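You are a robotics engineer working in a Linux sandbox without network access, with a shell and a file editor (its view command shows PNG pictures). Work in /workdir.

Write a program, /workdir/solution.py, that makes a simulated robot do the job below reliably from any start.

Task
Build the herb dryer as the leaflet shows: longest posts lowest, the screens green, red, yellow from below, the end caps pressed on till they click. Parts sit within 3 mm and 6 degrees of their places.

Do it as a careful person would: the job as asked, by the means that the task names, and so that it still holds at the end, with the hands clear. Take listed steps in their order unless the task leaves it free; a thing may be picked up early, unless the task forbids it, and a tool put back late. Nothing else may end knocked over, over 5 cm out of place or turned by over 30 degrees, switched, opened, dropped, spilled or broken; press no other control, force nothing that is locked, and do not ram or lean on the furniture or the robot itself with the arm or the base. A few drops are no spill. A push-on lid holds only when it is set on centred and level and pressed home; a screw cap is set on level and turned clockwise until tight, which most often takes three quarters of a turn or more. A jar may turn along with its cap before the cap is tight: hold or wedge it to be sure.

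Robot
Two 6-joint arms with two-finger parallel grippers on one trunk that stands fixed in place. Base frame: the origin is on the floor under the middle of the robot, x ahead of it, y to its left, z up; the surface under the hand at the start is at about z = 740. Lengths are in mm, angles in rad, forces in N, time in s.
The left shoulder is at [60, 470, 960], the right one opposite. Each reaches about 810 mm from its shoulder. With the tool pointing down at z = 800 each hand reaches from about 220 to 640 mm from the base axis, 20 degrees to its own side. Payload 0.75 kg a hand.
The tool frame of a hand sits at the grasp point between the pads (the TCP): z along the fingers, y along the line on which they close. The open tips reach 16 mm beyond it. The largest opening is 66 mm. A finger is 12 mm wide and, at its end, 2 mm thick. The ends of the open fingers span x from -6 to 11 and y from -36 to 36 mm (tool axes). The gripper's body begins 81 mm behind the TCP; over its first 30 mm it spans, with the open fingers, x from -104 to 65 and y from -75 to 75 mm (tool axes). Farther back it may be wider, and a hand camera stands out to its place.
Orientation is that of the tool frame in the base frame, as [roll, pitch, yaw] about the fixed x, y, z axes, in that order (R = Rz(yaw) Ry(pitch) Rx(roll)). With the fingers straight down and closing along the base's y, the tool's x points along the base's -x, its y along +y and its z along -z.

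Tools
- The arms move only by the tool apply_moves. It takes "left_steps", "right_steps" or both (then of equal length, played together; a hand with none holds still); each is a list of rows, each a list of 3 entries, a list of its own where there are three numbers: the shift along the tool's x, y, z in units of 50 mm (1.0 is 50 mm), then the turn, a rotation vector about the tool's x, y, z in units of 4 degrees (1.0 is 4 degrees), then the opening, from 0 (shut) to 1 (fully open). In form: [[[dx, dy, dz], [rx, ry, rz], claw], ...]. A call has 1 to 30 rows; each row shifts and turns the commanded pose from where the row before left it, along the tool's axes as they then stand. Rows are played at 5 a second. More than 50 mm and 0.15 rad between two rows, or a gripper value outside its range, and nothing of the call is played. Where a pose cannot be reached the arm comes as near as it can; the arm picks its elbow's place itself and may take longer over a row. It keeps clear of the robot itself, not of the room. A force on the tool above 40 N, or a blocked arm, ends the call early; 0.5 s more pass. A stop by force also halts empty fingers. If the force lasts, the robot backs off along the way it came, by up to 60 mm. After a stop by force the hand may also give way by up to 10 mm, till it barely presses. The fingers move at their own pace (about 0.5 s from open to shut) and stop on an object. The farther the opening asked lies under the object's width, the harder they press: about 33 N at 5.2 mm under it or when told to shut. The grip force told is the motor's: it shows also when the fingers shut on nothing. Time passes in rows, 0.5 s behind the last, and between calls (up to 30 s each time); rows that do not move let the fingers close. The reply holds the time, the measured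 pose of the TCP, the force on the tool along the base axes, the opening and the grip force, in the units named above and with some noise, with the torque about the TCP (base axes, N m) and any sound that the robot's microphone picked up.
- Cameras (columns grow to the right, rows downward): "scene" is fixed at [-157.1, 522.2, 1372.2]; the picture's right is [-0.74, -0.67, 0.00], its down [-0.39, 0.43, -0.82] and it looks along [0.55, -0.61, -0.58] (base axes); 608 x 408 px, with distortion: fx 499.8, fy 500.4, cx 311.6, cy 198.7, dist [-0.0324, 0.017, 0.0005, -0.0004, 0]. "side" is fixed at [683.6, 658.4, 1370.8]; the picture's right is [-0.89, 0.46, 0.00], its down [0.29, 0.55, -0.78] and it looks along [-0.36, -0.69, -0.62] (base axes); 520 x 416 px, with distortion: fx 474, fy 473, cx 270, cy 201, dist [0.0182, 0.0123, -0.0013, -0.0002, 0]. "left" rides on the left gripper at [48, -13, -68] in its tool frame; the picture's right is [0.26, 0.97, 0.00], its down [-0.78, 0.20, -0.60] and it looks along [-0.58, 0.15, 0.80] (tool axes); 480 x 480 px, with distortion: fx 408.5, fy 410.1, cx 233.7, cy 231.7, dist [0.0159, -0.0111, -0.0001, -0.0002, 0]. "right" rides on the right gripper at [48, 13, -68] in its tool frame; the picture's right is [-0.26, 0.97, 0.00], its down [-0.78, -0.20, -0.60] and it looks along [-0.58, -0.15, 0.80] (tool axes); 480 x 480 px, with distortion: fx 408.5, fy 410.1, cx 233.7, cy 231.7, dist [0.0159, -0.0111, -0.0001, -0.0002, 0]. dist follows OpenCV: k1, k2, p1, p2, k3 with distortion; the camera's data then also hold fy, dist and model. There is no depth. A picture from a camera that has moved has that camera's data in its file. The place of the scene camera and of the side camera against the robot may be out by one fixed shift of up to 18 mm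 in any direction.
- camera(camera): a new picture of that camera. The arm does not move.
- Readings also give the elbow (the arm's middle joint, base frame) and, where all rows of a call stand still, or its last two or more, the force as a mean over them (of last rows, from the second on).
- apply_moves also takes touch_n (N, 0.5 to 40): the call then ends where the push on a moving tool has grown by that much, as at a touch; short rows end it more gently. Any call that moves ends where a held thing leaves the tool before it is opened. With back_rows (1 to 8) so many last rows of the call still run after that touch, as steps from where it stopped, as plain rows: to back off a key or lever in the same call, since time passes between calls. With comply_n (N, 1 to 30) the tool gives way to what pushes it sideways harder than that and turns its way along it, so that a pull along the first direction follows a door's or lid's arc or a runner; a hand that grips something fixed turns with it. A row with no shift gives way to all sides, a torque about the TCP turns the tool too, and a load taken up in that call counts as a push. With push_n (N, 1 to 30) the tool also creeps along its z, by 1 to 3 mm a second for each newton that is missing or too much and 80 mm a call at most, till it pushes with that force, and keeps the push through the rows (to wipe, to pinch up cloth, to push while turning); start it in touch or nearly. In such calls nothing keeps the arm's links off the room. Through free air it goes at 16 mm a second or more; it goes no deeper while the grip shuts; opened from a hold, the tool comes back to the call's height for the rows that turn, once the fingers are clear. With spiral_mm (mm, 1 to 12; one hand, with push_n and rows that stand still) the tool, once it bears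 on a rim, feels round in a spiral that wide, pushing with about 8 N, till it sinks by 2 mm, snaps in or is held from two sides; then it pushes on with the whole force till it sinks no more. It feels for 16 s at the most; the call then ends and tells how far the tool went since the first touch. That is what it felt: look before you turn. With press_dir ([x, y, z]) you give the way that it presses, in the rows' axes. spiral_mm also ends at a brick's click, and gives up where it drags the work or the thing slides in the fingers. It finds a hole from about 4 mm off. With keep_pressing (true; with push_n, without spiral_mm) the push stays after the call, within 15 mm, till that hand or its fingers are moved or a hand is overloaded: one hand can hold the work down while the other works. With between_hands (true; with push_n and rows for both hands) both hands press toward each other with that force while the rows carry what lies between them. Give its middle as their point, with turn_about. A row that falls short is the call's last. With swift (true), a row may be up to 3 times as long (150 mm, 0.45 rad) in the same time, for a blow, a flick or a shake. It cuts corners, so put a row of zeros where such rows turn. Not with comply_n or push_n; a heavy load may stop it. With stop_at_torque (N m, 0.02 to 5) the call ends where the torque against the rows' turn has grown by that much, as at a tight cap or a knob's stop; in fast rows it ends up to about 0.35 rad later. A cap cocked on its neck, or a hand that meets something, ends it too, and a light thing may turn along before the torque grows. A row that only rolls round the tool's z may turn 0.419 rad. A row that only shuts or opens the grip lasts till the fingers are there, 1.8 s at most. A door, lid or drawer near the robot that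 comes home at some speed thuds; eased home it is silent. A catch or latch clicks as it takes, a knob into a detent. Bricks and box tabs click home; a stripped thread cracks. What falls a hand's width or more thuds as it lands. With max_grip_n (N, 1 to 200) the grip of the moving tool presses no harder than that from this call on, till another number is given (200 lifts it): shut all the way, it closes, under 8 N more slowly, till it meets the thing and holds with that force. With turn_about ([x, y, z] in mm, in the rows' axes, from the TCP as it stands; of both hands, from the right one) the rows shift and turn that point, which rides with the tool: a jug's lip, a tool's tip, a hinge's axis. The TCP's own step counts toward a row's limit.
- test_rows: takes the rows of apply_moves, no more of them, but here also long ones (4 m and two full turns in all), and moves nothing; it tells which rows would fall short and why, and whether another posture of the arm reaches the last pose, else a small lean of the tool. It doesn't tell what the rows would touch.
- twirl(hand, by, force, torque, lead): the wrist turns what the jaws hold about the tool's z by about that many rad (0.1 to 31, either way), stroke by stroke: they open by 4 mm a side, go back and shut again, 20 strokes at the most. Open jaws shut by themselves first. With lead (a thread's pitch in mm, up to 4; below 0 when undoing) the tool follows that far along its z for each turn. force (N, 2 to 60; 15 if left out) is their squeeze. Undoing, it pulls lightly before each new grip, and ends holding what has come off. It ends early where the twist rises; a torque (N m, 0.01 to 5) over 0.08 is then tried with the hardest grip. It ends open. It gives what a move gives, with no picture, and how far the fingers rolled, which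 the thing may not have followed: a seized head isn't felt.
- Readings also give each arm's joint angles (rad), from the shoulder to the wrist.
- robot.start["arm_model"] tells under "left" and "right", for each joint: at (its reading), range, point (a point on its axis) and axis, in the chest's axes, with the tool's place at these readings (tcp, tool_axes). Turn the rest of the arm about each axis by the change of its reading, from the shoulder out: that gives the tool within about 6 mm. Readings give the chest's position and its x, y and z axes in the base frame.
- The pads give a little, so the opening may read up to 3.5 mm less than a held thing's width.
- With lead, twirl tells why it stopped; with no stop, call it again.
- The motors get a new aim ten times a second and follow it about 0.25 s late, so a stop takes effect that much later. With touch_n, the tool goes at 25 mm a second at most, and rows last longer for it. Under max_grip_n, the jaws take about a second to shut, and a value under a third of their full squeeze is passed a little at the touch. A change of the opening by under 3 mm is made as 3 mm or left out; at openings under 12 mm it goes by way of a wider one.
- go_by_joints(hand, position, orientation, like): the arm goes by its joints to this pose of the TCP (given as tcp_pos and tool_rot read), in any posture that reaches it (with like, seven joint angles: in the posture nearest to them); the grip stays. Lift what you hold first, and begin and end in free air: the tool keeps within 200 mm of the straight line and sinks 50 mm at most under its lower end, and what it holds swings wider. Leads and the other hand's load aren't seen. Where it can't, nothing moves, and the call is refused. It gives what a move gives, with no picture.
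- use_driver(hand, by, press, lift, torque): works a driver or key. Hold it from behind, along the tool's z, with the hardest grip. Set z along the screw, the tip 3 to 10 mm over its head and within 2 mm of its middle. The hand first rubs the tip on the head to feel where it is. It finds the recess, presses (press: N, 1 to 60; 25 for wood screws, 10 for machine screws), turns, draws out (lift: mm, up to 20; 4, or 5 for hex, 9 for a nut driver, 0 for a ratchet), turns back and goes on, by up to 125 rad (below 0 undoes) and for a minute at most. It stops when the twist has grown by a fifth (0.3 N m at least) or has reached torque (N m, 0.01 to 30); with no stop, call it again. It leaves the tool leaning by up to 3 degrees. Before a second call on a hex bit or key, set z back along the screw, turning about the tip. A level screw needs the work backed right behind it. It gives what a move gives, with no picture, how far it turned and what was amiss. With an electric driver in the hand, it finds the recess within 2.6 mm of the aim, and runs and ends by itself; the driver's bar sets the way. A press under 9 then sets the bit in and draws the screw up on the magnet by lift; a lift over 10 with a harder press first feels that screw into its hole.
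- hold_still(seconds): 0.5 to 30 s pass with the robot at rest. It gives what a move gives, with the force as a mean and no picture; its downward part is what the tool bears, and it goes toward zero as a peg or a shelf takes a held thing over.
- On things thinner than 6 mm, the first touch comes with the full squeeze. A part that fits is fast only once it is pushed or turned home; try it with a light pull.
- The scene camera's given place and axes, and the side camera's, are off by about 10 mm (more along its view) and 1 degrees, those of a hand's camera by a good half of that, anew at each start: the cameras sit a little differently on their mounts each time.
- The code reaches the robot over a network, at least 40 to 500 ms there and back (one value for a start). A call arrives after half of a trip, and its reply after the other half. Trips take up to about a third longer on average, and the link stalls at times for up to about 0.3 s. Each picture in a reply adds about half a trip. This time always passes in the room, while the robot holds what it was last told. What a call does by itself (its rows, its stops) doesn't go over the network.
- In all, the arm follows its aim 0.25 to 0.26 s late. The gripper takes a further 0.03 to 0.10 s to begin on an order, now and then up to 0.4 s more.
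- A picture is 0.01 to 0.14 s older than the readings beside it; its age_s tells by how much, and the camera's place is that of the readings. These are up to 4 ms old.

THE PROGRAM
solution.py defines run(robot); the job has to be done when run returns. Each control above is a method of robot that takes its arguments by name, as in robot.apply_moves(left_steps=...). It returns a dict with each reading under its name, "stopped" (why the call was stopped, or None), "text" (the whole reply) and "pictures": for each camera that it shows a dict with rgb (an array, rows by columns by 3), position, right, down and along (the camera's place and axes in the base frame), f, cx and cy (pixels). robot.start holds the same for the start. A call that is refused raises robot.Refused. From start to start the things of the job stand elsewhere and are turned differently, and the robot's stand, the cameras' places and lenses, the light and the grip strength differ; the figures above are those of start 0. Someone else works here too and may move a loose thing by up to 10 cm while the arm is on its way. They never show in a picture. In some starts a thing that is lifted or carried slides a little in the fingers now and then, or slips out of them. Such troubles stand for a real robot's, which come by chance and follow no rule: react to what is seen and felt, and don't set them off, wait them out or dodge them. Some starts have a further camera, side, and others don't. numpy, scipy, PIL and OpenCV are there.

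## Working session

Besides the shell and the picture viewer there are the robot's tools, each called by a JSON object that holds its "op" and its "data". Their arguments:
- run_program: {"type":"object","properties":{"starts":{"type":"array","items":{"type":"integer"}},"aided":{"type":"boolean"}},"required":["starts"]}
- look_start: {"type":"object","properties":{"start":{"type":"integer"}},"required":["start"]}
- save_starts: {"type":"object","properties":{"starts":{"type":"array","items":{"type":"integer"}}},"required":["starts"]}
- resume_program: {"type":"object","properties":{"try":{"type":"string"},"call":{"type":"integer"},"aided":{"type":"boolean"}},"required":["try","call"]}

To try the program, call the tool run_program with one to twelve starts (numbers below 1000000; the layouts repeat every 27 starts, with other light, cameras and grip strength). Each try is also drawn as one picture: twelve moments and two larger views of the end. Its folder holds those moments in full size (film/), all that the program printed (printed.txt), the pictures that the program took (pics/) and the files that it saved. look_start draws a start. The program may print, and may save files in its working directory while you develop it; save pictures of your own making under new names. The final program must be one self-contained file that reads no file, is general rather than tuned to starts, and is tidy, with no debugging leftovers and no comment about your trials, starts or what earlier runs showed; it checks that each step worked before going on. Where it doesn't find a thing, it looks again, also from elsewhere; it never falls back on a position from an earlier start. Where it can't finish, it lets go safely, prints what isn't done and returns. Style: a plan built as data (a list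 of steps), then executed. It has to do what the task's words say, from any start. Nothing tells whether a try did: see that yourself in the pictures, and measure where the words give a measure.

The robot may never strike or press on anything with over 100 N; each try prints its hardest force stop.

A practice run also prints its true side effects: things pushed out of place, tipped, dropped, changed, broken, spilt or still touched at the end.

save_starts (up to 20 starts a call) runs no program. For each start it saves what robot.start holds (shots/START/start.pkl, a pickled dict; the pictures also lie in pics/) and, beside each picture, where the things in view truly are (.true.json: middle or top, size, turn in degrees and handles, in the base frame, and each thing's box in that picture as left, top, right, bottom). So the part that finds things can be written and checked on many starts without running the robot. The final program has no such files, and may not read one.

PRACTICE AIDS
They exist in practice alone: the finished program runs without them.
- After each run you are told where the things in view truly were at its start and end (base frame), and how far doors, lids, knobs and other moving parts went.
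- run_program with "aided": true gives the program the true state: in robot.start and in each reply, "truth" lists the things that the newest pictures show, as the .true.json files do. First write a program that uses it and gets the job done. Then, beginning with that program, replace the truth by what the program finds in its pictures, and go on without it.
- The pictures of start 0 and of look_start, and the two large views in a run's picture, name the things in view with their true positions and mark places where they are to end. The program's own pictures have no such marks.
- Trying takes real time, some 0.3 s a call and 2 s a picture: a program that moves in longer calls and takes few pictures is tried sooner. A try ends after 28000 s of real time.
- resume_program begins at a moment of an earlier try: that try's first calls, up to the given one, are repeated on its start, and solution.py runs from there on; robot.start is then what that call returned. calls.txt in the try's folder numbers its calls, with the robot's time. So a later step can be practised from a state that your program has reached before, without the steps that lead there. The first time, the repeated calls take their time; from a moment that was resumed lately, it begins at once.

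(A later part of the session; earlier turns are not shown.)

```bash
cd /workdir; cat exp/e8.py exp/common.py build.sh lib.py mock.py t16.py t13.py see.py
```

```text
def calibrate(h, plate):
    Q = h.vantages(plate[:3, 3], (190, 260, 330)); done = [Q[np.argmin(np.abs(Q[:, 3]) + np.abs(Q[:, 5]) - h.pose(Q)[:, 2, 3] / 200)]]
    for n in range(7): done.append(Q[np.argmax(np.min([distance(Q * [3, 2, 2, 1, 1, 1], q * [3, 2, 2, 1, 1, 1]) for q in done], 0))])
    for n, q in enumerate(done):
        h.travel(q); v = h.eye.look()
        if n < 3: h.eye.sight_fingers(v)
        if not h.eye.of_plate:
            T = find_plate(v)
            if T is not None and (v.pose @ T)[0, 0] < 0: T = T @ frame(turn(2, np.pi))
            ok = T is not None and h.eye.sight_plate(v, plate, T @ inv(plate) @ v.pose)
        else: ok = h.eye.sight_plate(v, plate)
    m = h.eye.misses(h.eye.errors)
    LOG_('cal', h.hand, len(h.eye.of_plate), len(h.eye.of_fingers), np.degrees(h.offsets), h.base, h.eye.mount[:3, 3], distance(m[15:].reshape(-1, 6)))
def survey(hands, site, out):
    plate = site.plate.pose; pts = apply(plate, np.c_[grid((240, 40), (440, 40)), np.zeros(13 * 23)]); seen = np.zeros(len(pts)); opts = []
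    for h in hands:
        Q = np.vstack([h.vantages(t, (330, 400))[::7] for t in apply(plate, np.c_[grid((120, 120), (340, 170)), np.zeros(15)])]); C = h.pose(Q) @ h.eye.mount
        W = np.array([h.eye.would_show(c, pts, []) * np.clip((650 - distance(pts, c[:3, 3])) / 300, 0, 1) * (unit(c[:3, 3] - pts)[:, 2] > 0.5) for c in C]); opts += [(h, q, w) for q, w in zip(Q, W)]
    W = np.array([w for _, _, w in opts]); picks = []
    for n in range(12):
        i = (W @ 0.4 ** seen).argmax(); picks.append(opts[i]); seen += W[i]; W[i] = 0
    LOG_('cover', np.percentile(seen, [0, 5, 25, 50, 100]))
    for h in hands:
        for _, q, _ in sorted([p for p in picks if p[0] is h], key=lambda p: p[1][0]):
            h.travel(q); v = h.eye.look(); out.append((len(LOG), h.hand, v.pose, v.q, h.eye.mount))
        h.travel(park[h.hand])
park = {h: inverse(h, frame(turn(2, -0.3 * SIDE[h]) @ np.diag([-1., 1, -1]), [330, 420 * SIDE[h], 1050])) for h in SIDE}
def run(robot):
    robot = Spy(robot); things, off = true_things(robot)
    hands = {h: Hand(robot, h) for h in SIDE}; plate = frame(p=off + [460, -40, PLATE_TOP])
    site = Site(plate); site.parts = [Part(k, p) for k, p in things]
    site.fixed = [box(off + [290, -450, 740], off + [607, 370, 752]), box(off + [700, -200, 740], off + [900, 200, 950])]
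    for h, o in zip(hands.values(), list(hands.values())[::-1]): h.site, h.other = site, o
    try:
        for h in hands.values(): h.swing(park[h.hand])
        site.fixed.append(box((200, -600, 740), (800, 500, 850)))
        for h in hands.values(): calibrate(h, plate); h.travel(park[h.hand])
        out = []; survey(list(hands.values()), site, out); site.fixed.pop()
        pickle.dump((out, plate, robot.start['truth'], {h.hand: (h.offsets, h.base, h.eye.mount) for h in hands.values()}), open('survey.pkl', 'wb'))
        z = 0; steps = []
        for post_, fr in ((LONG, GREEN), (MEDIUM, RED), (SHORT, YELLOW)):
            steps += [(post_, c + z * UP, 10.5) for c in CORNERS[[0, 2, 1, 3]]] + [(fr, (z + post_.seat) * UP, post_.height - post_.seat)]; z += post_.seat + fr.seat
        steps += [(COVER, z * UP, 19)] + [(CAP, c + (z + 9) * UP, 10) for c in CORNERS[[0, 2, 1, 3]]]
        for n, (kind, at, pin) in enumerate(steps[:NSTEPS]):
            goal = plate @ frame(p=at); G = kind.grasps(False); best = None
            for h in hands.values():
                c2, q2 = stations(h, kind, goal, G, site.solids())
                for part in site.parts:
                    if part.kind is kind and not part.built and part.pose[2, 2] > 0.9:
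                        c1, q1 = stations(h, kind, part.pose, G, site.solids(part))
                        cost = c1 + c2 + G.cost + (0.5 * (G.pose[:, 1, 1] < 0) + 5 * np.maximum(np.arccos(-G.pose[:, 2, 2]) - .5, 0)) * kind.round + 0.3 * np.nan_to_num(distance(q1, q2)); g = cost.argmin()
                        if best is None or cost[g] < best[0]: best = (cost[g], h, part, g, q1[g], q2[g])
            if best is None: break
            cost, h, part, g, q1, q2 = best
            LOG_('==', n, kind.name, h.hand, 'cost', cost, part.pose[:3, 3], 'tilt %.0f' % np.degrees(np.arccos(-G.pose[g, 2, 2])), 'flip', G.pose[g, 1, 1], G.pose[g, :3, 3], G.opening[g], q1, q2)
            if not np.isfinite(cost): break
            if distance(h.other.q, park[h.other.hand]) > .2: h.other.travel(park[h.other.hand])
            h.pick(part, some(G, g), q1); h.seat(goal, pin, q2)
            h.let_go(part, goal, G.opening[g]); part.built = True
            f = part.find((h if kind.round else h.other).eye.look(), [.02, .02, .02, 1.5, 1.5, 1.5], site.solids(part) + ([] if kind.round else h.body()[-3:]))
            t = truth_near(LOG[-1][2], kind, part.middle); LOG_('  end', f.share, f.seen, motion(goal, f.pose) * [57, 57, 57, 1, 1, 1], t)
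        print('steps', n + 1)
        for h in hands.values(): h.travel(park[h.hand])
    except Exception as e:
        LOG_(traceback.format_exc()); print('EXC', repr(e)[:200])
    finally: dump()
NSTEPS = 20


import pickle, traceback
np.set_printoptions(precision=1, suppress=True, linewidth=200)
LOG, TEXT, SHEETS = [], [], []
def LOG_(*a):
    TEXT.append('%4d %6.1f ' % (len(LOG), LOG[-1][2].get('time', 0) if LOG else 0) + ' '.join('%.2f' % x if isinstance(x, (float, np.floating)) else str(x) for x in a))
class Spy:
    def __init__(s, robot): s.robot, s.start, s.Refused = robot, robot.start, robot.Refused
    def __getattr__(s, name):
        def call(**k):
            r = getattr(s.robot, name)(**k); LOG.append((name, k, r))
            extra = [l for l in r['text'].split('\n') if any(w in l.lower() for w in ('sound', 'click', 'thud', 'heard'))]
            if r['stopped'] or extra: LOG_('!!', name, r['stopped'], extra)
            return r
        return call
_align = View.align
def _spy_align(self, *a, **k):
    self.last = None; f = _align(self, *a, **k)
    if self.last is not None:
        if not SHEETS or SHEETS[-1][1] is not self: SHEETS.append((len(LOG), self, []))
        SHEETS[-1][2].append(self.last[:3])
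    return f
View.align = _spy_align
def dump():
    pickle.dump(LOG, open('log.pkl', 'wb')); open('log.txt', 'w').write('\n'.join(TEXT) + '\n')
    pickle.dump({n: l for n, v, l in SHEETS}, open('fits.pkl', 'wb'))
KINDS = {k.name: k for k in (LONG, MEDIUM, SHORT)}
KINDS.update({'green drying screen': GREEN, 'red drying screen': RED, 'yellow drying screen': YELLOW, 'muslin cover': COVER})
def true_things(robot):
    out = []
    for t in robot.start['truth']:
        if t['name'] not in KINDS: continue
        k = KINDS[t['name']]; c = np.array(t['centre'], float)
        if t['tilt'] > 45:
            R = turn(2, np.radians(t['yaw'])) @ turn(1, np.pi / 2); out.append([k, frame(R, c - R[:, 2] * k.height / 2)])
        else: out.append([k, frame(p=[c[0], c[1], t['foot_top_z'][0]])])
    off = [p for k, p in out if k is GREEN][0][:3, 3] - [360, 265, 760]
    for x, y in ((330, -118), (330, -66), (330, -14), (333, 141)): out.append([CAP, frame(p=off + [x, y, 752])])
    return out, off
def truth_near(reply, kind, p):
    c = [t for t in reply.get('truth', []) if KINDS.get(t['name'], CAP) is kind]
    if not c: return None
    t = min(c, key=lambda t: distance(t['centre'], p)); return np.array(t['centre']) - p, t['tilt'], t['foot_top_z']
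#!/bin/bash
# build.sh [experiment file]
cd /workdir
if [ -n "$1" ]; then cat $(ls mod/*.py | grep -v z_) exp/common.py "$@" > solution.py; else cat mod/*.py > solution.py; fi
python -c "import ast;ast.parse(open('solution.py').read())"
# offline helpers
import glob,pickle,json,time,sys
for f in sorted(glob.glob('/workdir/mod/*.py')): exec(compile(open(f).read(),f,'exec'))
np.set_printoptions(precision=2,suppress=True,linewidth=200)
def drawfit(v,s=1.5,gamma=0.7,last=None):
    im=(255*(np.clip(v.image,0,255)[...,::-1]/255)**gamma).astype(np.uint8); im[~v.free]=(im[~v.free]*0.6+[60,0,0]).astype(np.uint8)
    im=cv2.resize(im,None,fx=s,fy=s,interpolation=cv2.INTER_CUBIC)
    for l in (last or ([v.last] if hasattr(v,'last') else [])):
        for p,m,c in zip(*l[:3]): cv2.circle(im,tuple(np.round((p+.5)*s-.5).astype(int).tolist()),1,(0,255,0) if abs(m)<1 and c>2 else (0,0,255),-1)
    return im
def sheet(ims,cols,name='v/a.png'):
    h=max(i.shape[0] for i in ims); w=max(i.shape[1] for i in ims); M=np.zeros(((len(ims)+cols-1)//cols*h,cols*w,3),np.uint8)
    for k,i in enumerate(ims): M[k//cols*h:k//cols*h+i.shape[0],k%cols*w:k%cols*w+i.shape[1]]=i
    cv2.imwrite(name,M)
"""Offline stand-in for the robot (smoke tests): python mock.py START [solution.py]"""
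import sys, os, json, pickle, time, glob
exec(''.join(open(f'/workdir/mod/{f}.py').read() for f in ('a_geom', 'a_shapes', 'b_kit')))
NAMES = {'long post': (LONG, (150, 85, 45)), 'medium post': (MEDIUM, (200, 170, 125)), 'short post': (SHORT, (60, 38, 28)), 'green drying screen': (GREEN, (60, 150, 75)),
         'red drying screen': (RED, (170, 40, 45)), 'yellow drying screen': (YELLOW, (215, 170, 40)), 'muslin cover': (COVER, (215, 213, 205)), 'end cap': (CAP, (45, 100, 190))}
def layout(st):
    out = []
    for t in json.load(open(f'/workdir/shots/{st % 27}/pics/000_scene.true.json'))['things']:
        if t['name'] == 'end cap': continue
        k = NAMES[t['name']][0]; c = np.array(t['centre'], float)
        if t['tilt'] > 45:
            R = turn(2, np.radians(t['yaw'])) @ turn(1, np.pi / 2); c[2] = 750; out.append([t['name'], frame(R, c - R[:, 2] * k.height / 2)])
        else: out.append([t['name'], frame(p=[c[0], c[1], t['foot_top_z'][0]])])
    off = [p for k, p in out if k.startswith('green')][0][:3, 3] - [360, 265, 760]
    return out + [['end cap', frame(p=off + [x, y, 752])] for x, y in ((330, -118), (330, -66), (330, -14), (333, 141))], off
def render(T, pic, solids):
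    n = 480; f, cx, cy = pic['f'], pic['cx'], pic['cy']; fy = pic['fy']
    u, v = np.meshgrid(np.arange(n, dtype=np.float32), np.arange(n, dtype=np.float32)); D = np.dstack([(u - cx) / f, (v - cy) / fy, np.ones_like(u)])
    Z = np.full((n, n), 1e9, np.float32); im = np.full((n, n, 3), 40, np.float32); sg = np.array(list(product((1, -1), repeat=3)))
    for s, col in solids:
        M = inv(s.pose) @ T; c = apply(inv(M), sg * s.half)
        if (c[:, 2] < 5).all(): continue
        if (c[:, 2] > 5).all():
            p = c[:, :2] / c[:, 2:] * [f, fy] + [cx, cy]; lo = np.clip(p.min(0), 0, n).astype(int); hi = np.clip(p.max(0) + 2, 0, n).astype(int)
        else: lo, hi = (0, 0), (n, n)
        w = np.s_[lo[1]:hi[1], lo[0]:hi[0]]
        if D[w].size == 0: continue
        r = D[w] @ M[:3, :3].T.astype(np.float32) + 1e-9; o = M[:3, 3].astype(np.float32); h = s.half.astype(np.float32)
        a, b = (-h - o) / r, (h - o) / r; en, le = np.minimum(a, b), np.maximum(a, b)
        if s.round:
            sq = (r[..., :2] ** 2).sum(-1); m = -(r[..., :2] @ o[:2]) / sq; sp = np.sqrt(np.maximum(m ** 2 - (o[:2] @ o[:2] - h[0] ** 2) / sq, 0))
            en[..., :2], le[..., :2] = (m - sp)[..., None], (m + sp)[..., None]
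        t = en.max(-1); hit = (t < le.min(-1)) & (t > 0) & (t < Z[w])
        if not hit.any(): continue
        ax = en[hit].argmax(-1); N = -np.eye(3)[ax] * np.sign(r[hit])
        if s.round: P = o + r[hit] * t[hit][:, None]; N = np.where((ax < 2)[:, None], P * [1, 1, 0] / h[0], N)
        Z[w][hit] = t[hit]; im[w][hit] = np.outer(0.62 + 0.33 * (N @ s.pose[:3, :3].T) @ unit([-.35, .25, 1]), col)
    return np.clip(cv2.GaussianBlur(im, (0, 0), 0.6) + np.random.normal(0, 1.5, im.shape), 0, 255).astype(np.uint8)
class Robot:
    class Refused(Exception): pass
    LAG = np.array([[-2, 7, -3, -3, -1, -3], [3, 52, 13, 3, 6, 3]]) / 1000
    def __init__(s, st):
        s.rng = np.random.default_rng(st); s0 = pickle.load(open(f'/workdir/shots/{st % 27}/start.pkl', 'rb')); s.things, s.off = layout(st); s.t = 0; s.calls = 0; s.pics = 0
        s.q = {h: np.delete(s0[h + '_joint angles'], 2) * READING_SIGNS[h] for h in SIDE}; s.aim = dict(s.q); s.T = {h: forward(h, s.q[h]) for h in SIDE}
        s.err = {h: s.rng.normal(size=6) * [.005, .004, .004, .03, .03, .03] for h in SIDE}; s.width = {h: 66. for h in SIDE}; s.held = {h: None for h in SIDE}
        s.pic = {h: {k: v for k, v in s0['pictures'][h].items() if k not in ('dist', 'rgb')} for h in SIDE}
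        s.mount = {h: inv(frame(Rotation.from_euler('xyz', s0[h + '_tool_rot']).as_matrix(), s0[h + '_tcp_pos'])) @ frame(Rotation.from_matrix(np.c_[p['right'], p['down'], p['along']]).as_matrix(), p['position']) for h, p in s.pic.items()}
        o = s.off; s.plate = frame(p=o + [460, -40, 772])
        s.fixed = [(box((200, -900, 700), (1000, 900, 740)), (190, 140, 90)), (box(o + [290, -450, 740], o + [607, 370, 752]), (115, 135, 150)), (box(o + [700, -200, 740], o + [900, 200, 950]), (200, 200, 195))]
        s.fixed += [(x, (190, 150, 50) if x.round else (85, 85, 90)) for x in moved_solids(s.plate, PLATE.solids)]
        s.start = s.reply(); s.start['pictures'] = {h: s.camera(h)['pictures'][h] for h in SIDE}; s.hits = {}
    def true(s, h): return forward(h, s.q[h] + s.err[h])
    def truth(s):
        out = []
        for n, T in s.things:
            k = NAMES[n][0]; tilt = np.degrees(np.arccos(np.clip(T[2, 2], -1, 1)))
            out.append(dict(name=n, centre=apply(T, k.height / 2 * UP).tolist(), tilt=round(tilt), yaw=np.degrees(np.arctan2(T[1, 2], T[0, 2])), foot_top_z=[T[2, 3], T[2, 3] + k.height]))
        return out
    def reply(s, text=''):
        r = dict(time=s.t, stopped=None, text=text, pictures={}, truth=s.truth()); s.calls += 1
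        for h in SIDE:
            T = forward(h, s.q[h]); r.update({h + '_tcp_pos': T[:3, 3].round(1).tolist(), h + '_tool_rot': Rotation.from_matrix(T[:3, :3]).as_euler('xyz').round(3).tolist(), h + '_contact_force': [0, 0, 0],
                h + '_grip_width': s.width[h], h + '_grip_force': 0, h + '_joint angles': np.insert(s.q[h] * READING_SIGNS[h], 2, 0).round(3).tolist()})
        return r
    def camera(s, camera):
        h = camera; s.pics += 1; solids = s.fixed + [(x, NAMES[n][1]) for n, T in s.things for x in moved_solids(T, NAMES[n][0].solids)]
        solids += [(cylinder(4.5, k.seat - 1, k.seat + .05, c)._replace(pose=T @ cylinder(4.5, k.seat - 1, k.seat + .05, c).pose), (20, 20, 20)) for n, T in s.things for k in [NAMES[n][0]] if not k.round for c in CORNERS]
        C = forward(h, s.q[h]) @ s.mount[h]; p = dict(s.pic[h], position=C[:3, 3], right=C[:3, 0], down=C[:3, 1], along=C[:3, 2])
        p['rgb'] = render(s.true(h) @ s.mount[h], p, solids); return dict(stopped=None, text='taken', pictures={h: p}, truth=s.truth())
    def step(s, h, aim):
        s.aim[h] = aim; a = aim + s.rng.normal(size=6) * .0007; s.q[h] = np.clip(s.q[h], a + s.LAG[0], a + s.LAG[1]); T = s.true(h)
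        if s.held[h]: s.held[h][0][1] = T @ s.held[h][1]
        B, op = gripper_balls(h); P = apply(T, B[:, :3] + np.outer(op, [0, s.width[h], 0])); mine = s.held[h] and s.held[h][0]
        for n, sol in [('fixed', [x for x, c in s.fixed])] + [(t[0], moved_solids(t[1], NAMES[t[0]][0].solids)) for t in s.things if t is not mine and distance(t[1][:3, 3], T[:3, 3]) < 300]:
            g = min((gap_to(x, P) - B[:, 3]).min() for x in sol)
            if g < -1.2: s.hits[s.calls, n] = round(g, 1)
    def apply_moves(s, left_steps=None, right_steps=None, **k):
        text = 'sound: click' if k.get('push_n') else ''
        for h, rows in (('left', left_steps), ('right', right_steps)):
            if not rows: continue
            json.dumps(rows); assert 1 <= len(rows) <= 30
            for d, r, c in rows:
                d, r = np.array(d) * 50, np.radians(r) * 4
                if distance(d) > 50 or distance(r) > .15 or not 0 <= c <= 1: raise s.Refused('row')
                s.T[h] = s.T[h] @ frame(rot(r), d); a = nearest_inverse(h, s.T[h], s.aim[h]); assert joint_margin(a) > -1e-6, ('short', a); s.step(h, a); s.t += .2; s.fingers(h, c * 66)
        s.t += .7; return s.reply(text)
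    def fingers(s, h, w):
        T = s.true(h)
        if s.held[h] and w > s.width[h] + 1:
            t = s.held[h][0]; s.held[h] = None; R = t[1][:3, :3]; k = NAMES[t[0]][0]
            if R[2, 2] > .98: t[1] = frame(turn(2, np.arctan2(R[1, 0], R[0, 0])), t[1][:3, 3])
        if not s.held[h] and w < s.width[h]:
            for t in s.things:
                ys = np.arange(-s.width[h] / 2, s.width[h] / 2, .25); ins = np.zeros(len(ys), bool)
                for x, z in product((0, 4, 8), (16, 12, 8)): ins |= np.min([gap_to(v, apply(inv(t[1]) @ T, np.c_[0 * ys + x, ys, 0 * ys + z])) for v in NAMES[t[0]][0].solids], 0) < 0
                if ins.any() and np.ptp(ys[ins]) > w:
                    H = inv(T) @ t[1]; H[1, 3] -= (ys[ins].max() + ys[ins].min()) / 2; P = frame(p=[4, 0, 12]); s.held[h] = t, P @ frame(turn(1, s.rng.normal() * .03)) @ inv(P) @ H; s.width[h] = np.ptp(ys[ins]) - 1.4
        if not s.held[h]: s.width[h] = w
    def go_by_joints(s, hand, position, orientation, like=None):
        json.dumps([position, orientation, like]); T = frame(Rotation.from_euler('xyz', orientation).as_matrix(), position); a = nearest_inverse(hand, T, np.delete(like, 2) * READING_SIGNS[hand])
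        if joint_margin(a) < 0: raise s.Refused('reach')
        for x in np.linspace(s.aim[hand], a, 12): s.step(hand, x)
        s.T[hand] = T; s.t += 2; return s.reply()
    def hold_still(s, seconds): s.t += seconds; return s.reply()
if __name__ == '__main__':
    st = int(sys.argv[1]); src = open(sys.argv[2] if len(sys.argv) > 2 else '/workdir/solution.py').read(); os.makedirs(f'/tmp/mock{st}', exist_ok=True); os.chdir(f'/tmp/mock{st}')
    g = {}; exec(compile(src, '/workdir/solution.py', 'exec'), g); r = Robot(st); t0 = time.time(); g['run'](r)
    print(f'\nmock {st}: {r.calls} calls {r.pics} pics {r.t:.0f}s sim {time.time() - t0:.0f}s cpu hits', list(r.hits.items())[:6])
from t14 import *
QUIET=[0]
def LOG_(*a): 
    if a[0]=='  -' and (a[-1]=='over' or a[2]<0.4): return
    if a[0]=='  +' and a[2]>0.8 and QUIET[0]: return
    print(*['%.2f'%x if isinstance(x,(float,np.floating)) else x for x in a])
import lib; lib.LOG_=LOG_
def prep(run):
    V,plate,truth=load_survey(run)
    for h in SIDE:
        g=[]
        for v in V:
            if v.hand==h: px=v.project(apply(plate,np.c_[grid((40,20),(60,20)),np.zeros(35)])); g+=list(v.at(v.image,px)[v.shows(px)])
        for v in V:
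            if v.hand==h: v.grey=np.median(g,0) if g else np.full(3,80.)
    return V,plate,truth
KINDS=(GREEN,RED,YELLOW,COVER,LONG,MEDIUM,SHORT,CAP)
if __name__=='__main__':
  QUIET[0]=len(sys.argv)>2
  for run in sys.argv[1:]:
    V,plate,truth=prep(run); s=Site(); s.dryer=[Part(PLATE,plate)]; t0=time.time(); s.find_mat(V); t1=time.time(); s.find_parts(V,KINDS)
    err=[]
    for t in truth:
        if t['name'] in NM:
            c=[p.middle-t['centre'] for p in s.loose if p.kind is NM[t['name']]]; err.append(round(min(distance(c)),1) if c else None)
    print('==',run,'time %.0f %.0f'%(t1-t0,time.time()-t1),'missing',[k.name for k in KINDS if s.missing(k)],'err',np.array(err,float))
from lib import *
def load_survey(run):
    L=pickle.load(open(f'runs/{run}/log.pkl','rb')); out,plate,truth,cal=pickle.load(open(f'runs/{run}/survey.pkl','rb')); V=[]
    for i,h,pose,q,mount in out:
        v=View(L[i-1][2]['pictures'][h]); v.pose=pose; v.hand=h; mask_fingers(v,mount,66); V.append(v)
    return V,plate,truth
if __name__=='__main__':
    V,plate,truth=load_survey(sys.argv[1]); sheet([drawfit(v,0.66,0.8,last=[]) for v in V],4)
# see.py RUN cols scale idx...   (idx = log index printed in log.txt; suffix r = raw)
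from lib import *
run=sys.argv[1]; d=run if run.startswith('/') else f'runs/{run}'
L=pickle.load(open(d+'/log.pkl','rb')); F=pickle.load(open(d+'/fits.pkl','rb')); ims=[]; s=float(sys.argv[3])
for a in sys.argv[4:]:
    i=int(a.rstrip('r')); j=max(k for k in range(i) if L[k][0]=='camera'); v=View(list(L[j][2]['pictures'].values())[0])
    im=drawfit(v,s,0.75,last=[] if a.endswith('r') else F.get(j+1,[])[-6:]); cv2.putText(im,str(j+1),(3,14),0,.5,(0,255,255),1); ims.append(im)
sheet(ims,int(sys.argv[2]))
```

View /workdir/start0/pics/000_scene.png

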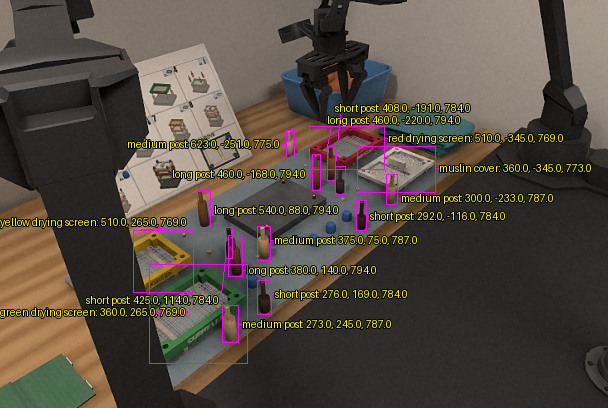

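```bash
cd /workdir; cat lay.py t14.py t17.py; python lay.py 0 3 5 6 9 11 12 13 14 15 16 17 19 20 21 22 24 25 26 | cut -c1-400; ls runs; grep -n "snap\|push\|==" runs/012_start0/log.txt | tail -30
```

```text
import json,glob,pickle,sys
for s in map(int,sys.argv[1:]):
    st=pickle.load(open(f'shots/{s}/start.pkl','rb'))
    T=json.load(open(f'shots/{s}/pics/000_scene.true.json'))['things']
    print('==',s,list(st['pictures']),st['left_tcp_pos'],st['right_tcp_pos'],st['chest position'],st['pictures']['scene']['position'],st['pictures']['scene']['rgb'].shape,st['pictures']['left']['rgb'].shape, st['pictures']['left']['f'])
    print('  ','; '.join(f"{t['name'].split()[0][:3]} {t['centre'][0]:.0f},{t['centre'][1]:.0f},{t['foot_top_z'][0]:.0f}"+(f" y{t['yaw']:.0f}" if 'post' not in t['name'] else '')+(f" T{t['tilt']}" if t['tilt'] else '') for t in T))
from t13 import *
NM={'long post':LONG,'medium post':MEDIUM,'short post':SHORT,'green drying screen':GREEN,'red drying screen':RED,'yellow drying screen':YELLOW,'muslin cover':COVER}
def ortho(V,plate,z,s=1.):
    X,Y=np.meshgrid(np.arange(300,-260,-s),np.arange(560,-560,-s),indexing='ij'); P=apply(plate,np.c_[X.ravel(),Y.ravel(),0*X.ravel()+z-PLATE_TOP]); S=[]
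    for v in V:
        px=v.pixels(apply(inv(v.pose),P)); c=v.at(v.image,px); c[~v.shows(px)]=np.nan; S.append(c)
    return np.nan_to_num(np.nanmedian(S,0)).reshape(X.shape+(3,))
if __name__=='__main__':
  ims=[]
  for run in sys.argv[1:]:
    V,plate,truth=load_survey(run); ims.append(ortho(V,plate,752,1.25)[...,::-1].astype(np.uint8))
    for h in SIDE:
        W=[v for v in V if v.hand==h]; P=apply(plate,np.c_[grid((140,20),(400,20)),np.full(15*41,-20)])
        ms=[]
        for v in W:
            px=v.pixels(apply(inv(v.pose),P)); ms.append(v.at(v.image,px)[v.shows(px)])
        mat=np.median(np.vstack(ms),0); out={}
        for t in truth:
            if t['name'] not in NM or t['tilt']: continue
            k=NM[t['name']]; p=np.array([*t['centre'][:2],t['foot_top_z'][0]])+([0,0,k.seat/2] if k.round else [51,0,k.seat])
            for v in W:
                px=v.pixels(apply(inv(v.pose),p[None]))
                if v.shows(px)[0]: out.setdefault(k.name[:3],[]).append(v.at(v.image,px)[0]/mat)
        print(run,h,mat.round(),' '.join(f'{k}{np.median(c,0)}' for k,c in out.items()))
  sheet(ims,1)
from t16 import *
ims=[]
for run in sys.argv[1:]:
    V,plate,truth=prep(run); s=Site(); s.dryer=[Part(PLATE,plate)]; t0=time.time(); s.find_mat(V); print(time.time()-t0)
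    for t in truth:
        if t['name'] in NM and not t['tilt']: s.loose.append(Part(NM[t['name']],frame(p=[*t['centre'][:2],t['foot_top_z'][0]])))
    s.find_room(V); im=cv2.applyColorMap(np.clip(s.room[::-1,::-1]*6,0,255).astype(np.uint8),cv2.COLORMAP_JET); im[s.room[::-1,::-1]==0]=0; ims.append(cv2.resize(im,None,fx=2,fy=2))
sheet(ims,1)
== 0 ['scene', 'right', 'left', 'side'] [414.9, 313.8, 1070.5] [343.4, -87.0, 1013.8] [0.0, 0.1, 960.1] [-157.1  522.2 1372.2] (408, 608, 3) (480, 480, 3) 408.5
   lon 540,88,752; lon 460,-220,752; lon 380,140,752; lon 460,-168,752; gre 360,265,760 y-90; med 623,-251,740; med 273,245,752; med 300,-233,752; med 375,75,752; red 510,-345,760 y-90; sho 408,-191,752; sho 276,169,752; sho 292,-116,752; sho 425,114,752; yel 510,265,760 y-90; mus 360,-345,760 y-90
== 3 ['scene', 'right', 'left', 'side'] [322.5, 145.6, 997.7] [333.9, -118.4, 1034.8] [-0.1, 0.2, 960.0] [ 133.2 -239.4 1741.4] (408, 608, 3) (480, 480, 3) 408.5
   lon 540,38,752; lon 460,-270,752; lon 380,90,752; lon 460,-218,752; gre 360,215,760 y-90; med 309,-252,752; med 554,107,752; med 495,-247,752; med 648,104,740 T90; red 510,-395,760 y-90; sho 371,-207,752; sho 275,124,752; sho 399,-267,752; sho 337,60,752; yel 510,215,760 y-90; mus 360,-395,760 y-90
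== 5 ['scene', 'right', 'left', 'side'] [352.6, 224.6, 1036.4] [348.8, -61.2, 1007.2] [0.1, 0.1, 960.0] [ 187.4 -185.8 1751.6] (408, 608, 3) (480, 480, 3) 408.5
   lon 540,138,752; lon 460,-170,752; lon 380,190,752; lon 460,-118,752; gre 360,315,760 y-90; med 617,-109,740; med 270,172,752; med 587,-179,752; med 640,228,736 T88; red 510,-295,760 y-90; sho 384,-145,752; sho 459,154,752; sho 379,-187,752; sho 283,101,752; yel 510,315,760 y-90; mus 360,-295,760 y-90
== 6 ['scene', 'right', 'left', 'side'] [398.2, 304.7, 1000.3] [287.4, -37.4, 1052.1] [0.1, 0.2, 960.1] [ 320.4  -67.  1822.9] (408, 608, 3) (480, 480, 3) 408.5
   lon 640,138,752; lon 560,-170,752; lon 480,190,752; lon 560,-118,752; gre 460,315,760 y-90; med 748,-304,738 T90; med 352,108,740; med 726,-205,740; med 402,208,752; red 610,-295,760 y-90; sho 693,-140,752; sho 718,242,740; sho 392,-182,752; sho 597,202,752; yel 610,315,760 y-90; mus 460,-295,760 y-90
== 9 ['scene', 'right', 'left', 'side'] [348.9, 59.1, 966.6] [421.1, -326.7, 1069.4] [-0.0, -0.0, 960.0] [ 126.3 -216.9 1774.6] (408, 608, 3) (480, 480, 3) 408.5
   lon 540,-12,752; lon 460,-320,752; lon 380,40,752; lon 460,-268,752; gre 360,165,760 y-90; med 645,-299,737 T90; med 437,14,752; med 601,-401,752; med 287,-55,752; red 510,-445,760 y-90; sho 506,-261,752; sho 277,184,752; sho 302,-290,752; sho 296,2,752; yel 510,165,760 y-90; mus 360,-445,760 y-90
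== 11 ['scene', 'right', 'left', 'side'] [326.6, 137.9, 1026.2] [266.2, -115.4, 1087.5] [-0.1, 0.0, 959.9] [ -70.6 -133.3 2063.3] (408, 608, 3) (480, 480, 3) 408.5
   lon 540,38,752; lon 460,-270,752; lon 380,90,752; lon 460,-218,752; gre 360,215,760 y-90; med 596,-285,752; med 571,100,752; med 508,-251,752; med 641,194,738 T90; red 510,-395,760 y-90; sho 289,-171,752; sho 294,61,752; sho 305,-275,752; sho 648,108,738 T90; yel 510,215,760 y-90; mus 360,-395,760 y-90
== 12 ['scene', 'right', 'left', 'side'] [398.6, 221.6, 1016.6] [269.7, -106.5, 1077.6] [-0.0, 0.3, 960.0] [ 288.6  -98.9 1800.4] (408, 608, 3) (480, 480, 3) 408.5
   lon 590,88,752; lon 510,-220,752; lon 430,140,752; lon 510,-168,752; gre 410,265,760 y-90; med 698,-234,736 T90; med 322,197,752; med 391,-156,752; med 497,143,752; red 560,-345,760 y-90; sho 467,-187,752; sho 647,227,752; sho 343,-224,752; sho 304,87,740; yel 560,265,760 y-90; mus 410,-345,760 y-90
== 13 ['scene', 'right', 'left', 'side'] [328.3, 133.3, 1019.4] [364.8, -205.3, 1032.2] [0.1, -0.2, 960.0] [ 142.4 -147.6 1757.7] (408, 608, 3) (480, 480, 3) 408.5
   lon 540,38,752; lon 460,-270,752; lon 380,90,752; lon 460,-218,752; gre 360,215,760 y-90; med 349,-289,752; med 284,49,752; med 311,-240,752; med 615,78,740; red 510,-395,760 y-90; sho 287,-159,752; sho 649,124,737 T90; sho 602,-377,752; sho 580,39,752; yel 510,215,760 y-90; mus 360,-395,760 y-90
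== 14 ['scene', 'right', 'left', 'side'] [410.2, 256.9, 1010.3] [279.8, -76.0, 1049.6] [0.2, -0.1, 960.0] [ 186.8  -97.5 1813.6] (408, 608, 3) (480, 480, 3) 408.5
   lon 540,138,752; lon 460,-170,752; lon 380,190,752; lon 460,-118,752; gre 360,315,760 y-90; med 496,-151,752; med 652,348,739 T90; med 325,-117,752; med 289,169,752; red 510,-295,760 y-90; sho 646,-232,738 T90; sho 501,157,752; sho 595,-273,752; sho 276,256,752; yel 510,315,760 y-90; mus 360,-295,760 y-90
== 15 ['scene', 'right', 'left', 'side'] [360.5, 212.7, 1050.7] [336.3, -109.8, 1034.8] [-0.1, -0.0, 960.0] [ 119.3 -422.4 2043.8] (408, 608, 3) (480, 480, 3) 408.5
   lon 540,88,752; lon 460,-220,752; lon 380,140,752; lon 460,-168,752; gre 360,265,760 y-90; med 495,-220,752; med 267,45,752; med 328,-162,752; med 645,204,738 T90; red 510,-345,760 y-90; sho 397,-155,752; sho 493,107,752; sho 628,-287,740; sho 272,244,752; yel 510,265,760 y-90; mus 360,-345,760 y-90
== 16 ['scene', 'right', 'left', 'side'] [342.8, 88.8, 1015.5] [320.9, -149.4, 1035.1] [0.1, -0.0, 960.0] [  66.5 -199.1 1720.5] (408, 608, 3) (480, 480, 3) 408.5
   lon 540,-12,752; lon 460,-320,752; lon 380,40,752; lon 460,-268,752; gre 360,165,760 y-90; med 333,-270,752; med 341,32,752; med 513,-327,752; med 504,50,752; red 510,-445,760 y-90; sho 656,-348,736 T90; sho 593,62,752; sho 499,-284,752; sho 602,144,752; yel 510,165,760 y-90; mus 360,-445,760 y-90
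== 17 ['scene', 'right', 'left', 'side'] [321.0, 150.8, 1041.5] [331.9, -121.9, 991.7] [0.1, -0.1, 960.0] [ 696.3  137.2 1741.6] (408, 608, 3) (480, 480, 3) 408.5
   lon 590,88,752; lon 510,-220,752; lon 430,140,752; lon 510,-168,752; gre 410,265,760 y-90; med 698,-299,736 T90; med 371,80,752; med 332,-138,752; med 632,135,752; red 560,-345,760 y-90; sho 644,-274,752; sho 535,159,752; sho 622,-227,752; sho 340,137,752; yel 560,265,760 y-90; mus 410,-345,760 y-90
== 19 ['scene', 'right', 'left', 'side'] [323.3, 145.1, 1011.1] [309.1, -173.7, 1062.4] [-0.0, -0.0, 960.1] [ 273.7  672.7 1350.6] (408, 608, 3) (480, 480, 3) 408.5
   lon 540,38,752; lon 460,-270,752; lon 380,90,752; lon 460,-218,752; gre 360,215,760 y-90; med 636,-235,740; med 594,158,752; med 367,-243,752; med 326,24,752; red 510,-395,760 y-90; sho 644,-341,738 T90; sho 600,81,752; sho 295,-211,752; sho 274,41,752; yel 510,215,760 y-90; mus 360,-395,760 y-90
== 20 ['scene', 'right', 'left', 'side'] [274.8, 92.9, 1065.8] [321.6, -148.8, 1012.0] [0.1, 0.0, 960.1] [ 153.   -88.5 1776.5] (408, 608, 3) (480, 480, 3) 408.5
   lon 540,-12,752; lon 460,-320,752; lon 380,40,752; lon 460,-268,752; gre 360,165,760 y-90; med 582,-315,752; med 370,-52,752; med 534,-256,752; med 493,-16,752; red 510,-445,760 y-90; sho 638,-269,738 T80; sho 643,46,736 T90; sho 318,-273,752; sho 438,-22,752; yel 510,165,760 y-90; mus 360,-445,760 y-90
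== 21 ['scene', 'right', 'left', 'side'] [363.2, 207.8, 1042.7] [402.8, -110.1, 966.7] [0.1, 0.1, 960.0] [ 250.  -144.  1782.5] (408, 608, 3) (480, 480, 3) 408.5
   lon 540,38,752; lon 460,-270,752; lon 380,90,752; lon 460,-218,752; gre 360,215,760 y-90; med 339,-281,752; med 581,79,752; med 596,-349,752; med 648,213,737 T90; red 510,-395,760 y-90; sho 594,-245,752; sho 444,101,752; sho 641,-316,738 T90; sho 306,104,752; yel 510,215,760 y-90; mus 360,-395,760 y-90
== 22 ['scene', 'right', 'left', 'side'] [326.6, 138.3, 1060.9] [273.4, -96.2, 1067.1] [0.1, 0.1, 960.2] [  90.  -144.5 1728.4] (408, 608, 3) (480, 480, 3) 408.5
   lon 540,38,752; lon 460,-270,752; lon 380,90,752; lon 460,-218,752; gre 360,215,760 y-90; med 505,-215,752; med 599,173,752; med 283,-238,752; med 644,68,738 T90; red 510,-395,760 y-90; sho 553,-288,752; sho 517,105,752; sho 416,-237,752; sho 273,-11,752; yel 510,215,760 y-90; mus 360,-395,760 y-90
== 24 ['scene', 'right', 'left', 'side'] [333.6, 119.6, 1020.5] [311.8, -167.3, 1071.3] [0.1, 0.1, 960.2] [ 686.7 -128.3 1747.2] (408, 608, 3) (480, 480, 3) 408.5
   lon 540,-12,752; lon 460,-320,752; lon 380,40,752; lon 460,-268,752; gre 360,165,760 y-90; med 597,-333,752; med 305,-28,752; med 417,-308,752; med 641,85,740 T90; red 510,-445,760 y-90; sho 306,-314,752; sho 326,17,752; sho 358,-296,752; sho 274,176,752; yel 510,165,760 y-90; mus 360,-445,760 y-90
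== 25 ['scene', 'right', 'left', 'side'] [391.4, 305.9, 1087.2] [339.6, -99.3, 1001.8] [-0.1, -0.0, 960.0] [ 613.2  689.9 1425.2] (408, 608, 3) (480, 480, 3) 408.5
   lon 540,138,752; lon 460,-170,752; lon 380,190,752; lon 460,-118,752; gre 360,315,760 y-90; med 621,-257,740; med 418,136,752; med 589,-87,752; med 596,138,752; red 510,-295,760 y-90; sho 365,-126,752; sho 597,297,752; sho 320,-175,752; sho 649,211,738 T90; yel 510,315,760 y-90; mus 360,-295,760 y-90
== 26 ['scene', 'right', 'left', 'side'] [361.3, 211.5, 1018.9] [331.8, -122.9, 995.1] [0.2, 0.0, 960.0] [  96.2 -185.9 1734.2] (408, 608, 3) (480, 480, 3) 408.5
   lon 540,38,752; lon 460,-270,752; lon 380,90,752; lon 460,-218,752; gre 360,215,760 y-90; med 350,-198,752; med 291,15,752; med 588,-243,752; med 600,226,752; red 510,-395,760 y-90; sho 618,-294,740; sho 597,82,752; sho 650,-187,738 T90; sho 468,73,752; yel 510,215,760 y-90; mus 360,-395,760 y-90
003_start0
004_start0
004_start23
004_start6
004_start7
005_start0
006_start0
006_start7
007_start0
007_start23
007_start6
007_start7
008_start0
008_start7
009_start0
009_start1
009_start7
010_start0
010_start1
010_start7
011_start0
011_start4
011_start7
011_start8
012_start0
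012_start12
012_start2
012_start20
012_start23
012_start7
34: 148    0.0 == 2 long post right cost 5.31 [ 460. -220.  752.] tilt 20 flip 1.00 [ 1.2  0.  51.8] 38.00 [ 0.6  0.5  1.8 -0.   0.5  0.1] [ 0.7  0.7  1.3  0.   0.8 -0. ]
49: 179    0.0 == 3 long post right cost 4.97 [ 460. -168.  752.] tilt 10 flip 1.00 [ 2.4  0.  51.5] 38.00 [ 0.6  0.6  1.5  0.   0.8 -0. ] [ 0.8  0.6  1.5  0.   0.9 -0.1]
64: 208    0.0 == 4 green screen left cost 9.51 [360. 265. 760.] tilt 25 flip -0.00 [-51.    0.2  22.8] 30 [-0.5  0.3  2.4 -1.   0.4  2.1] [-0.9  0.8  1.  -0.3  0.9  0.9]
80: 240    0.0 == 5 medium post left cost 5.73 [375.  75. 752.] tilt 20 flip 1.00 [ 1.2  0.  37.8] 38.00 [-0.9  0.6  1.7  0.1  0.5 -0. ] [-0.8  0.8  0.9  0.   1.   0.1]
95: 273    0.0 == 6 medium post right cost 5.57 [ 623. -251.  740.] tilt 20 flip 1.00 [ 1.2  0.  37.8] 38.00 [ 0.4  0.9  1.1 -0.   0.8  0.1] [ 1.   0.8  1.  -0.   1.1  0.1]
110: 306    0.0 == 7 medium post right cost 5.62 [ 300. -233.  752.] tilt 10 flip 1.00 [ 2.4  0.  37.5] 38.00 [ 0.8  0.3  2.3 -0.   0.5  0.1] [ 0.7  0.8  1.   0.   1.3 -0. ]
125: 339    0.0 == 8 medium post left cost 7.12 [273. 245. 752.] tilt 40 flip 1.00 [-1.2  0.  37.8] 38.00 [-0.8  0.2  2.7  0.2 -0.6  0. ] [-1.   0.8  1.   0.   0.6  0.1]
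140: 369    0.0 == 9 red screen right cost 8.40 [ 510. -345.  760.] tilt 5 flip 0.00 [-51.    2.8  21.2] 30 [ 0.3  0.5  1.8  0.1  0.8 -1.4] [ 0.9  0.8  0.9  0.1  1.4 -0.7]
156: 403    0.0 == 10 short post left cost 6.45 [425. 114. 752.] tilt 20 flip 1.00 [ 1.2  0.  28.8] 38.00 [-0.8  0.6  1.7  0.1  0.5 -0.1] [-0.8  0.8  0.8  0.   1.2  0.1]
171: 434    0.0 == 11 short post left cost 6.00 [276. 169. 752.] tilt 10 flip 1.00 [ 2.4  0.  28.5] 38.00 [-1.   0.4  2.2  0.   0.4  0.2] [-0.9  0.7  1.   0.1  1.3  0. ]
191: 469    0.0 == 12 short post right cost 5.97 [ 408. -191.  752.] tilt 20 flip 1.00 [ 1.2  0.  28.8] 38.00 [ 0.7  0.5  2.  -0.2  0.4  0.3] [ 0.7  0.6  1.2  0.   1.1 -0. ]
206: 503    0.0 == 13 short post right cost 5.63 [ 292. -116.  752.] tilt 10 flip 1.00 [ 2.4  0.  28.5] 38.00 [ 1.   0.5  1.9 -0.1  0.6  0.4] [ 0.8  0.5  1.4  0.   1.2 -0.1]
221: 531    0.0 == 14 yellow screen left cost 9.04 [510. 265. 760.] tilt 30 flip -0.00 [-51.    1.   22.9] 30 [-0.3  0.6  1.9 -0.7  0.7  1.9] [-0.9  0.7  0.9 -0.3  1.1  0.8]
237: 566    0.0 == 15 muslin cover right cost 7.03 [ 360. -345.  760.] tilt 45 flip 1.00 [-3.2  0.  30.2] 30 [ 0.7  0.3  2.6  0.8 -0.6 -0.2] [ 1.   0.6  1.2 -0.8  1.1  1.3]
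253: 602    0.0 == 16 end cap left cost 8.29 [330. -66. 752.] tilt 30 flip 1.00 [-2.   0.  21.9] 38.90 [-1.1  0.8  1.4  0.2  0.4 -0.1] [-0.8  0.6  1.  -0.1  1.   0.4]
263: 626  820.9   push 8 [ 3.  -1.6  1.3] [ 6.7 -7.   8.3] ['time: 820.9'] []
265: 628  824.3   push 16 [ 7.1 -2.5  0.2] [ 5.1 -4.4 15.8] ['time: 824.3'] []
266: 629  825.5 !! hold_still None ['heard: snap']
268: 630  827.7   push 26 [13.8 -4.2 -1.2] [ 5.5 -4.9 26.1] ['time: 827.7'] []
274: 637    0.0 == 17 end cap left cost 7.64 [330. -14. 752.] tilt 20 flip 1.00 [-0.1  0.  22.1] 38.90 [-1.1  0.7  1.5  0.1  0.6 -0. ] [-0.9  0.5  1.1  0.1  1.1 -0. ]
284: 660  867.2   push 8 [ 1.8 -2.3  1.3] [ 4.  -6.2  8.1] ['time: 867.2'] []
286: 662  870.5   push 16 [ 4.4 -4.5  0.4] [ 2.3 -3.6 17.1] ['time: 870.5'] []
288: 664  873.9 !! apply_moves None ['heard: snap']
289: 664  873.9   push 26 [ 7.1 -7.4 -2.7] [-0.4 -2.7 26. ] ['time: 873.9', 'heard: snap'] []
295: 671    0.0 == 18 end cap right cost 7.82 [ 330. -118.  752.] tilt 20 flip 1.00 [-0.1  0.  22.1] 38.90 [ 0.9  0.5  2.   0.2  0.4 -0.3] [ 0.7  0.6  1.  -0.1  1.3  0.4]
305: 699  918.9   push 8 [5.7 0.9 0.6] [ 2.6  2.1 10.5] ['time: 918.9'] []
307: 701  922.3 !! apply_moves None ['heard: snap']
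308: 701  922.3   push 16 [7.  0.  0.1] [ 4.8  4.1 17.9] ['time: 922.3', 'heard: snap'] []
310: 703  925.7   push 26 [10.7  1.1 -2.1] [ 5.5  3.8 26.8] ['time: 925.7'] []
316: 710    0.0 == 19 end cap right cost 8.53 [333. 141. 752.] tilt 30 flip 1.00 [-2.   0.  21.9] 38.90 [ 1.1  1.1  0.9  0.1  0.7 -0.1] [ 0.8  0.2  1.6  0.1  0.8 -0.1]
```

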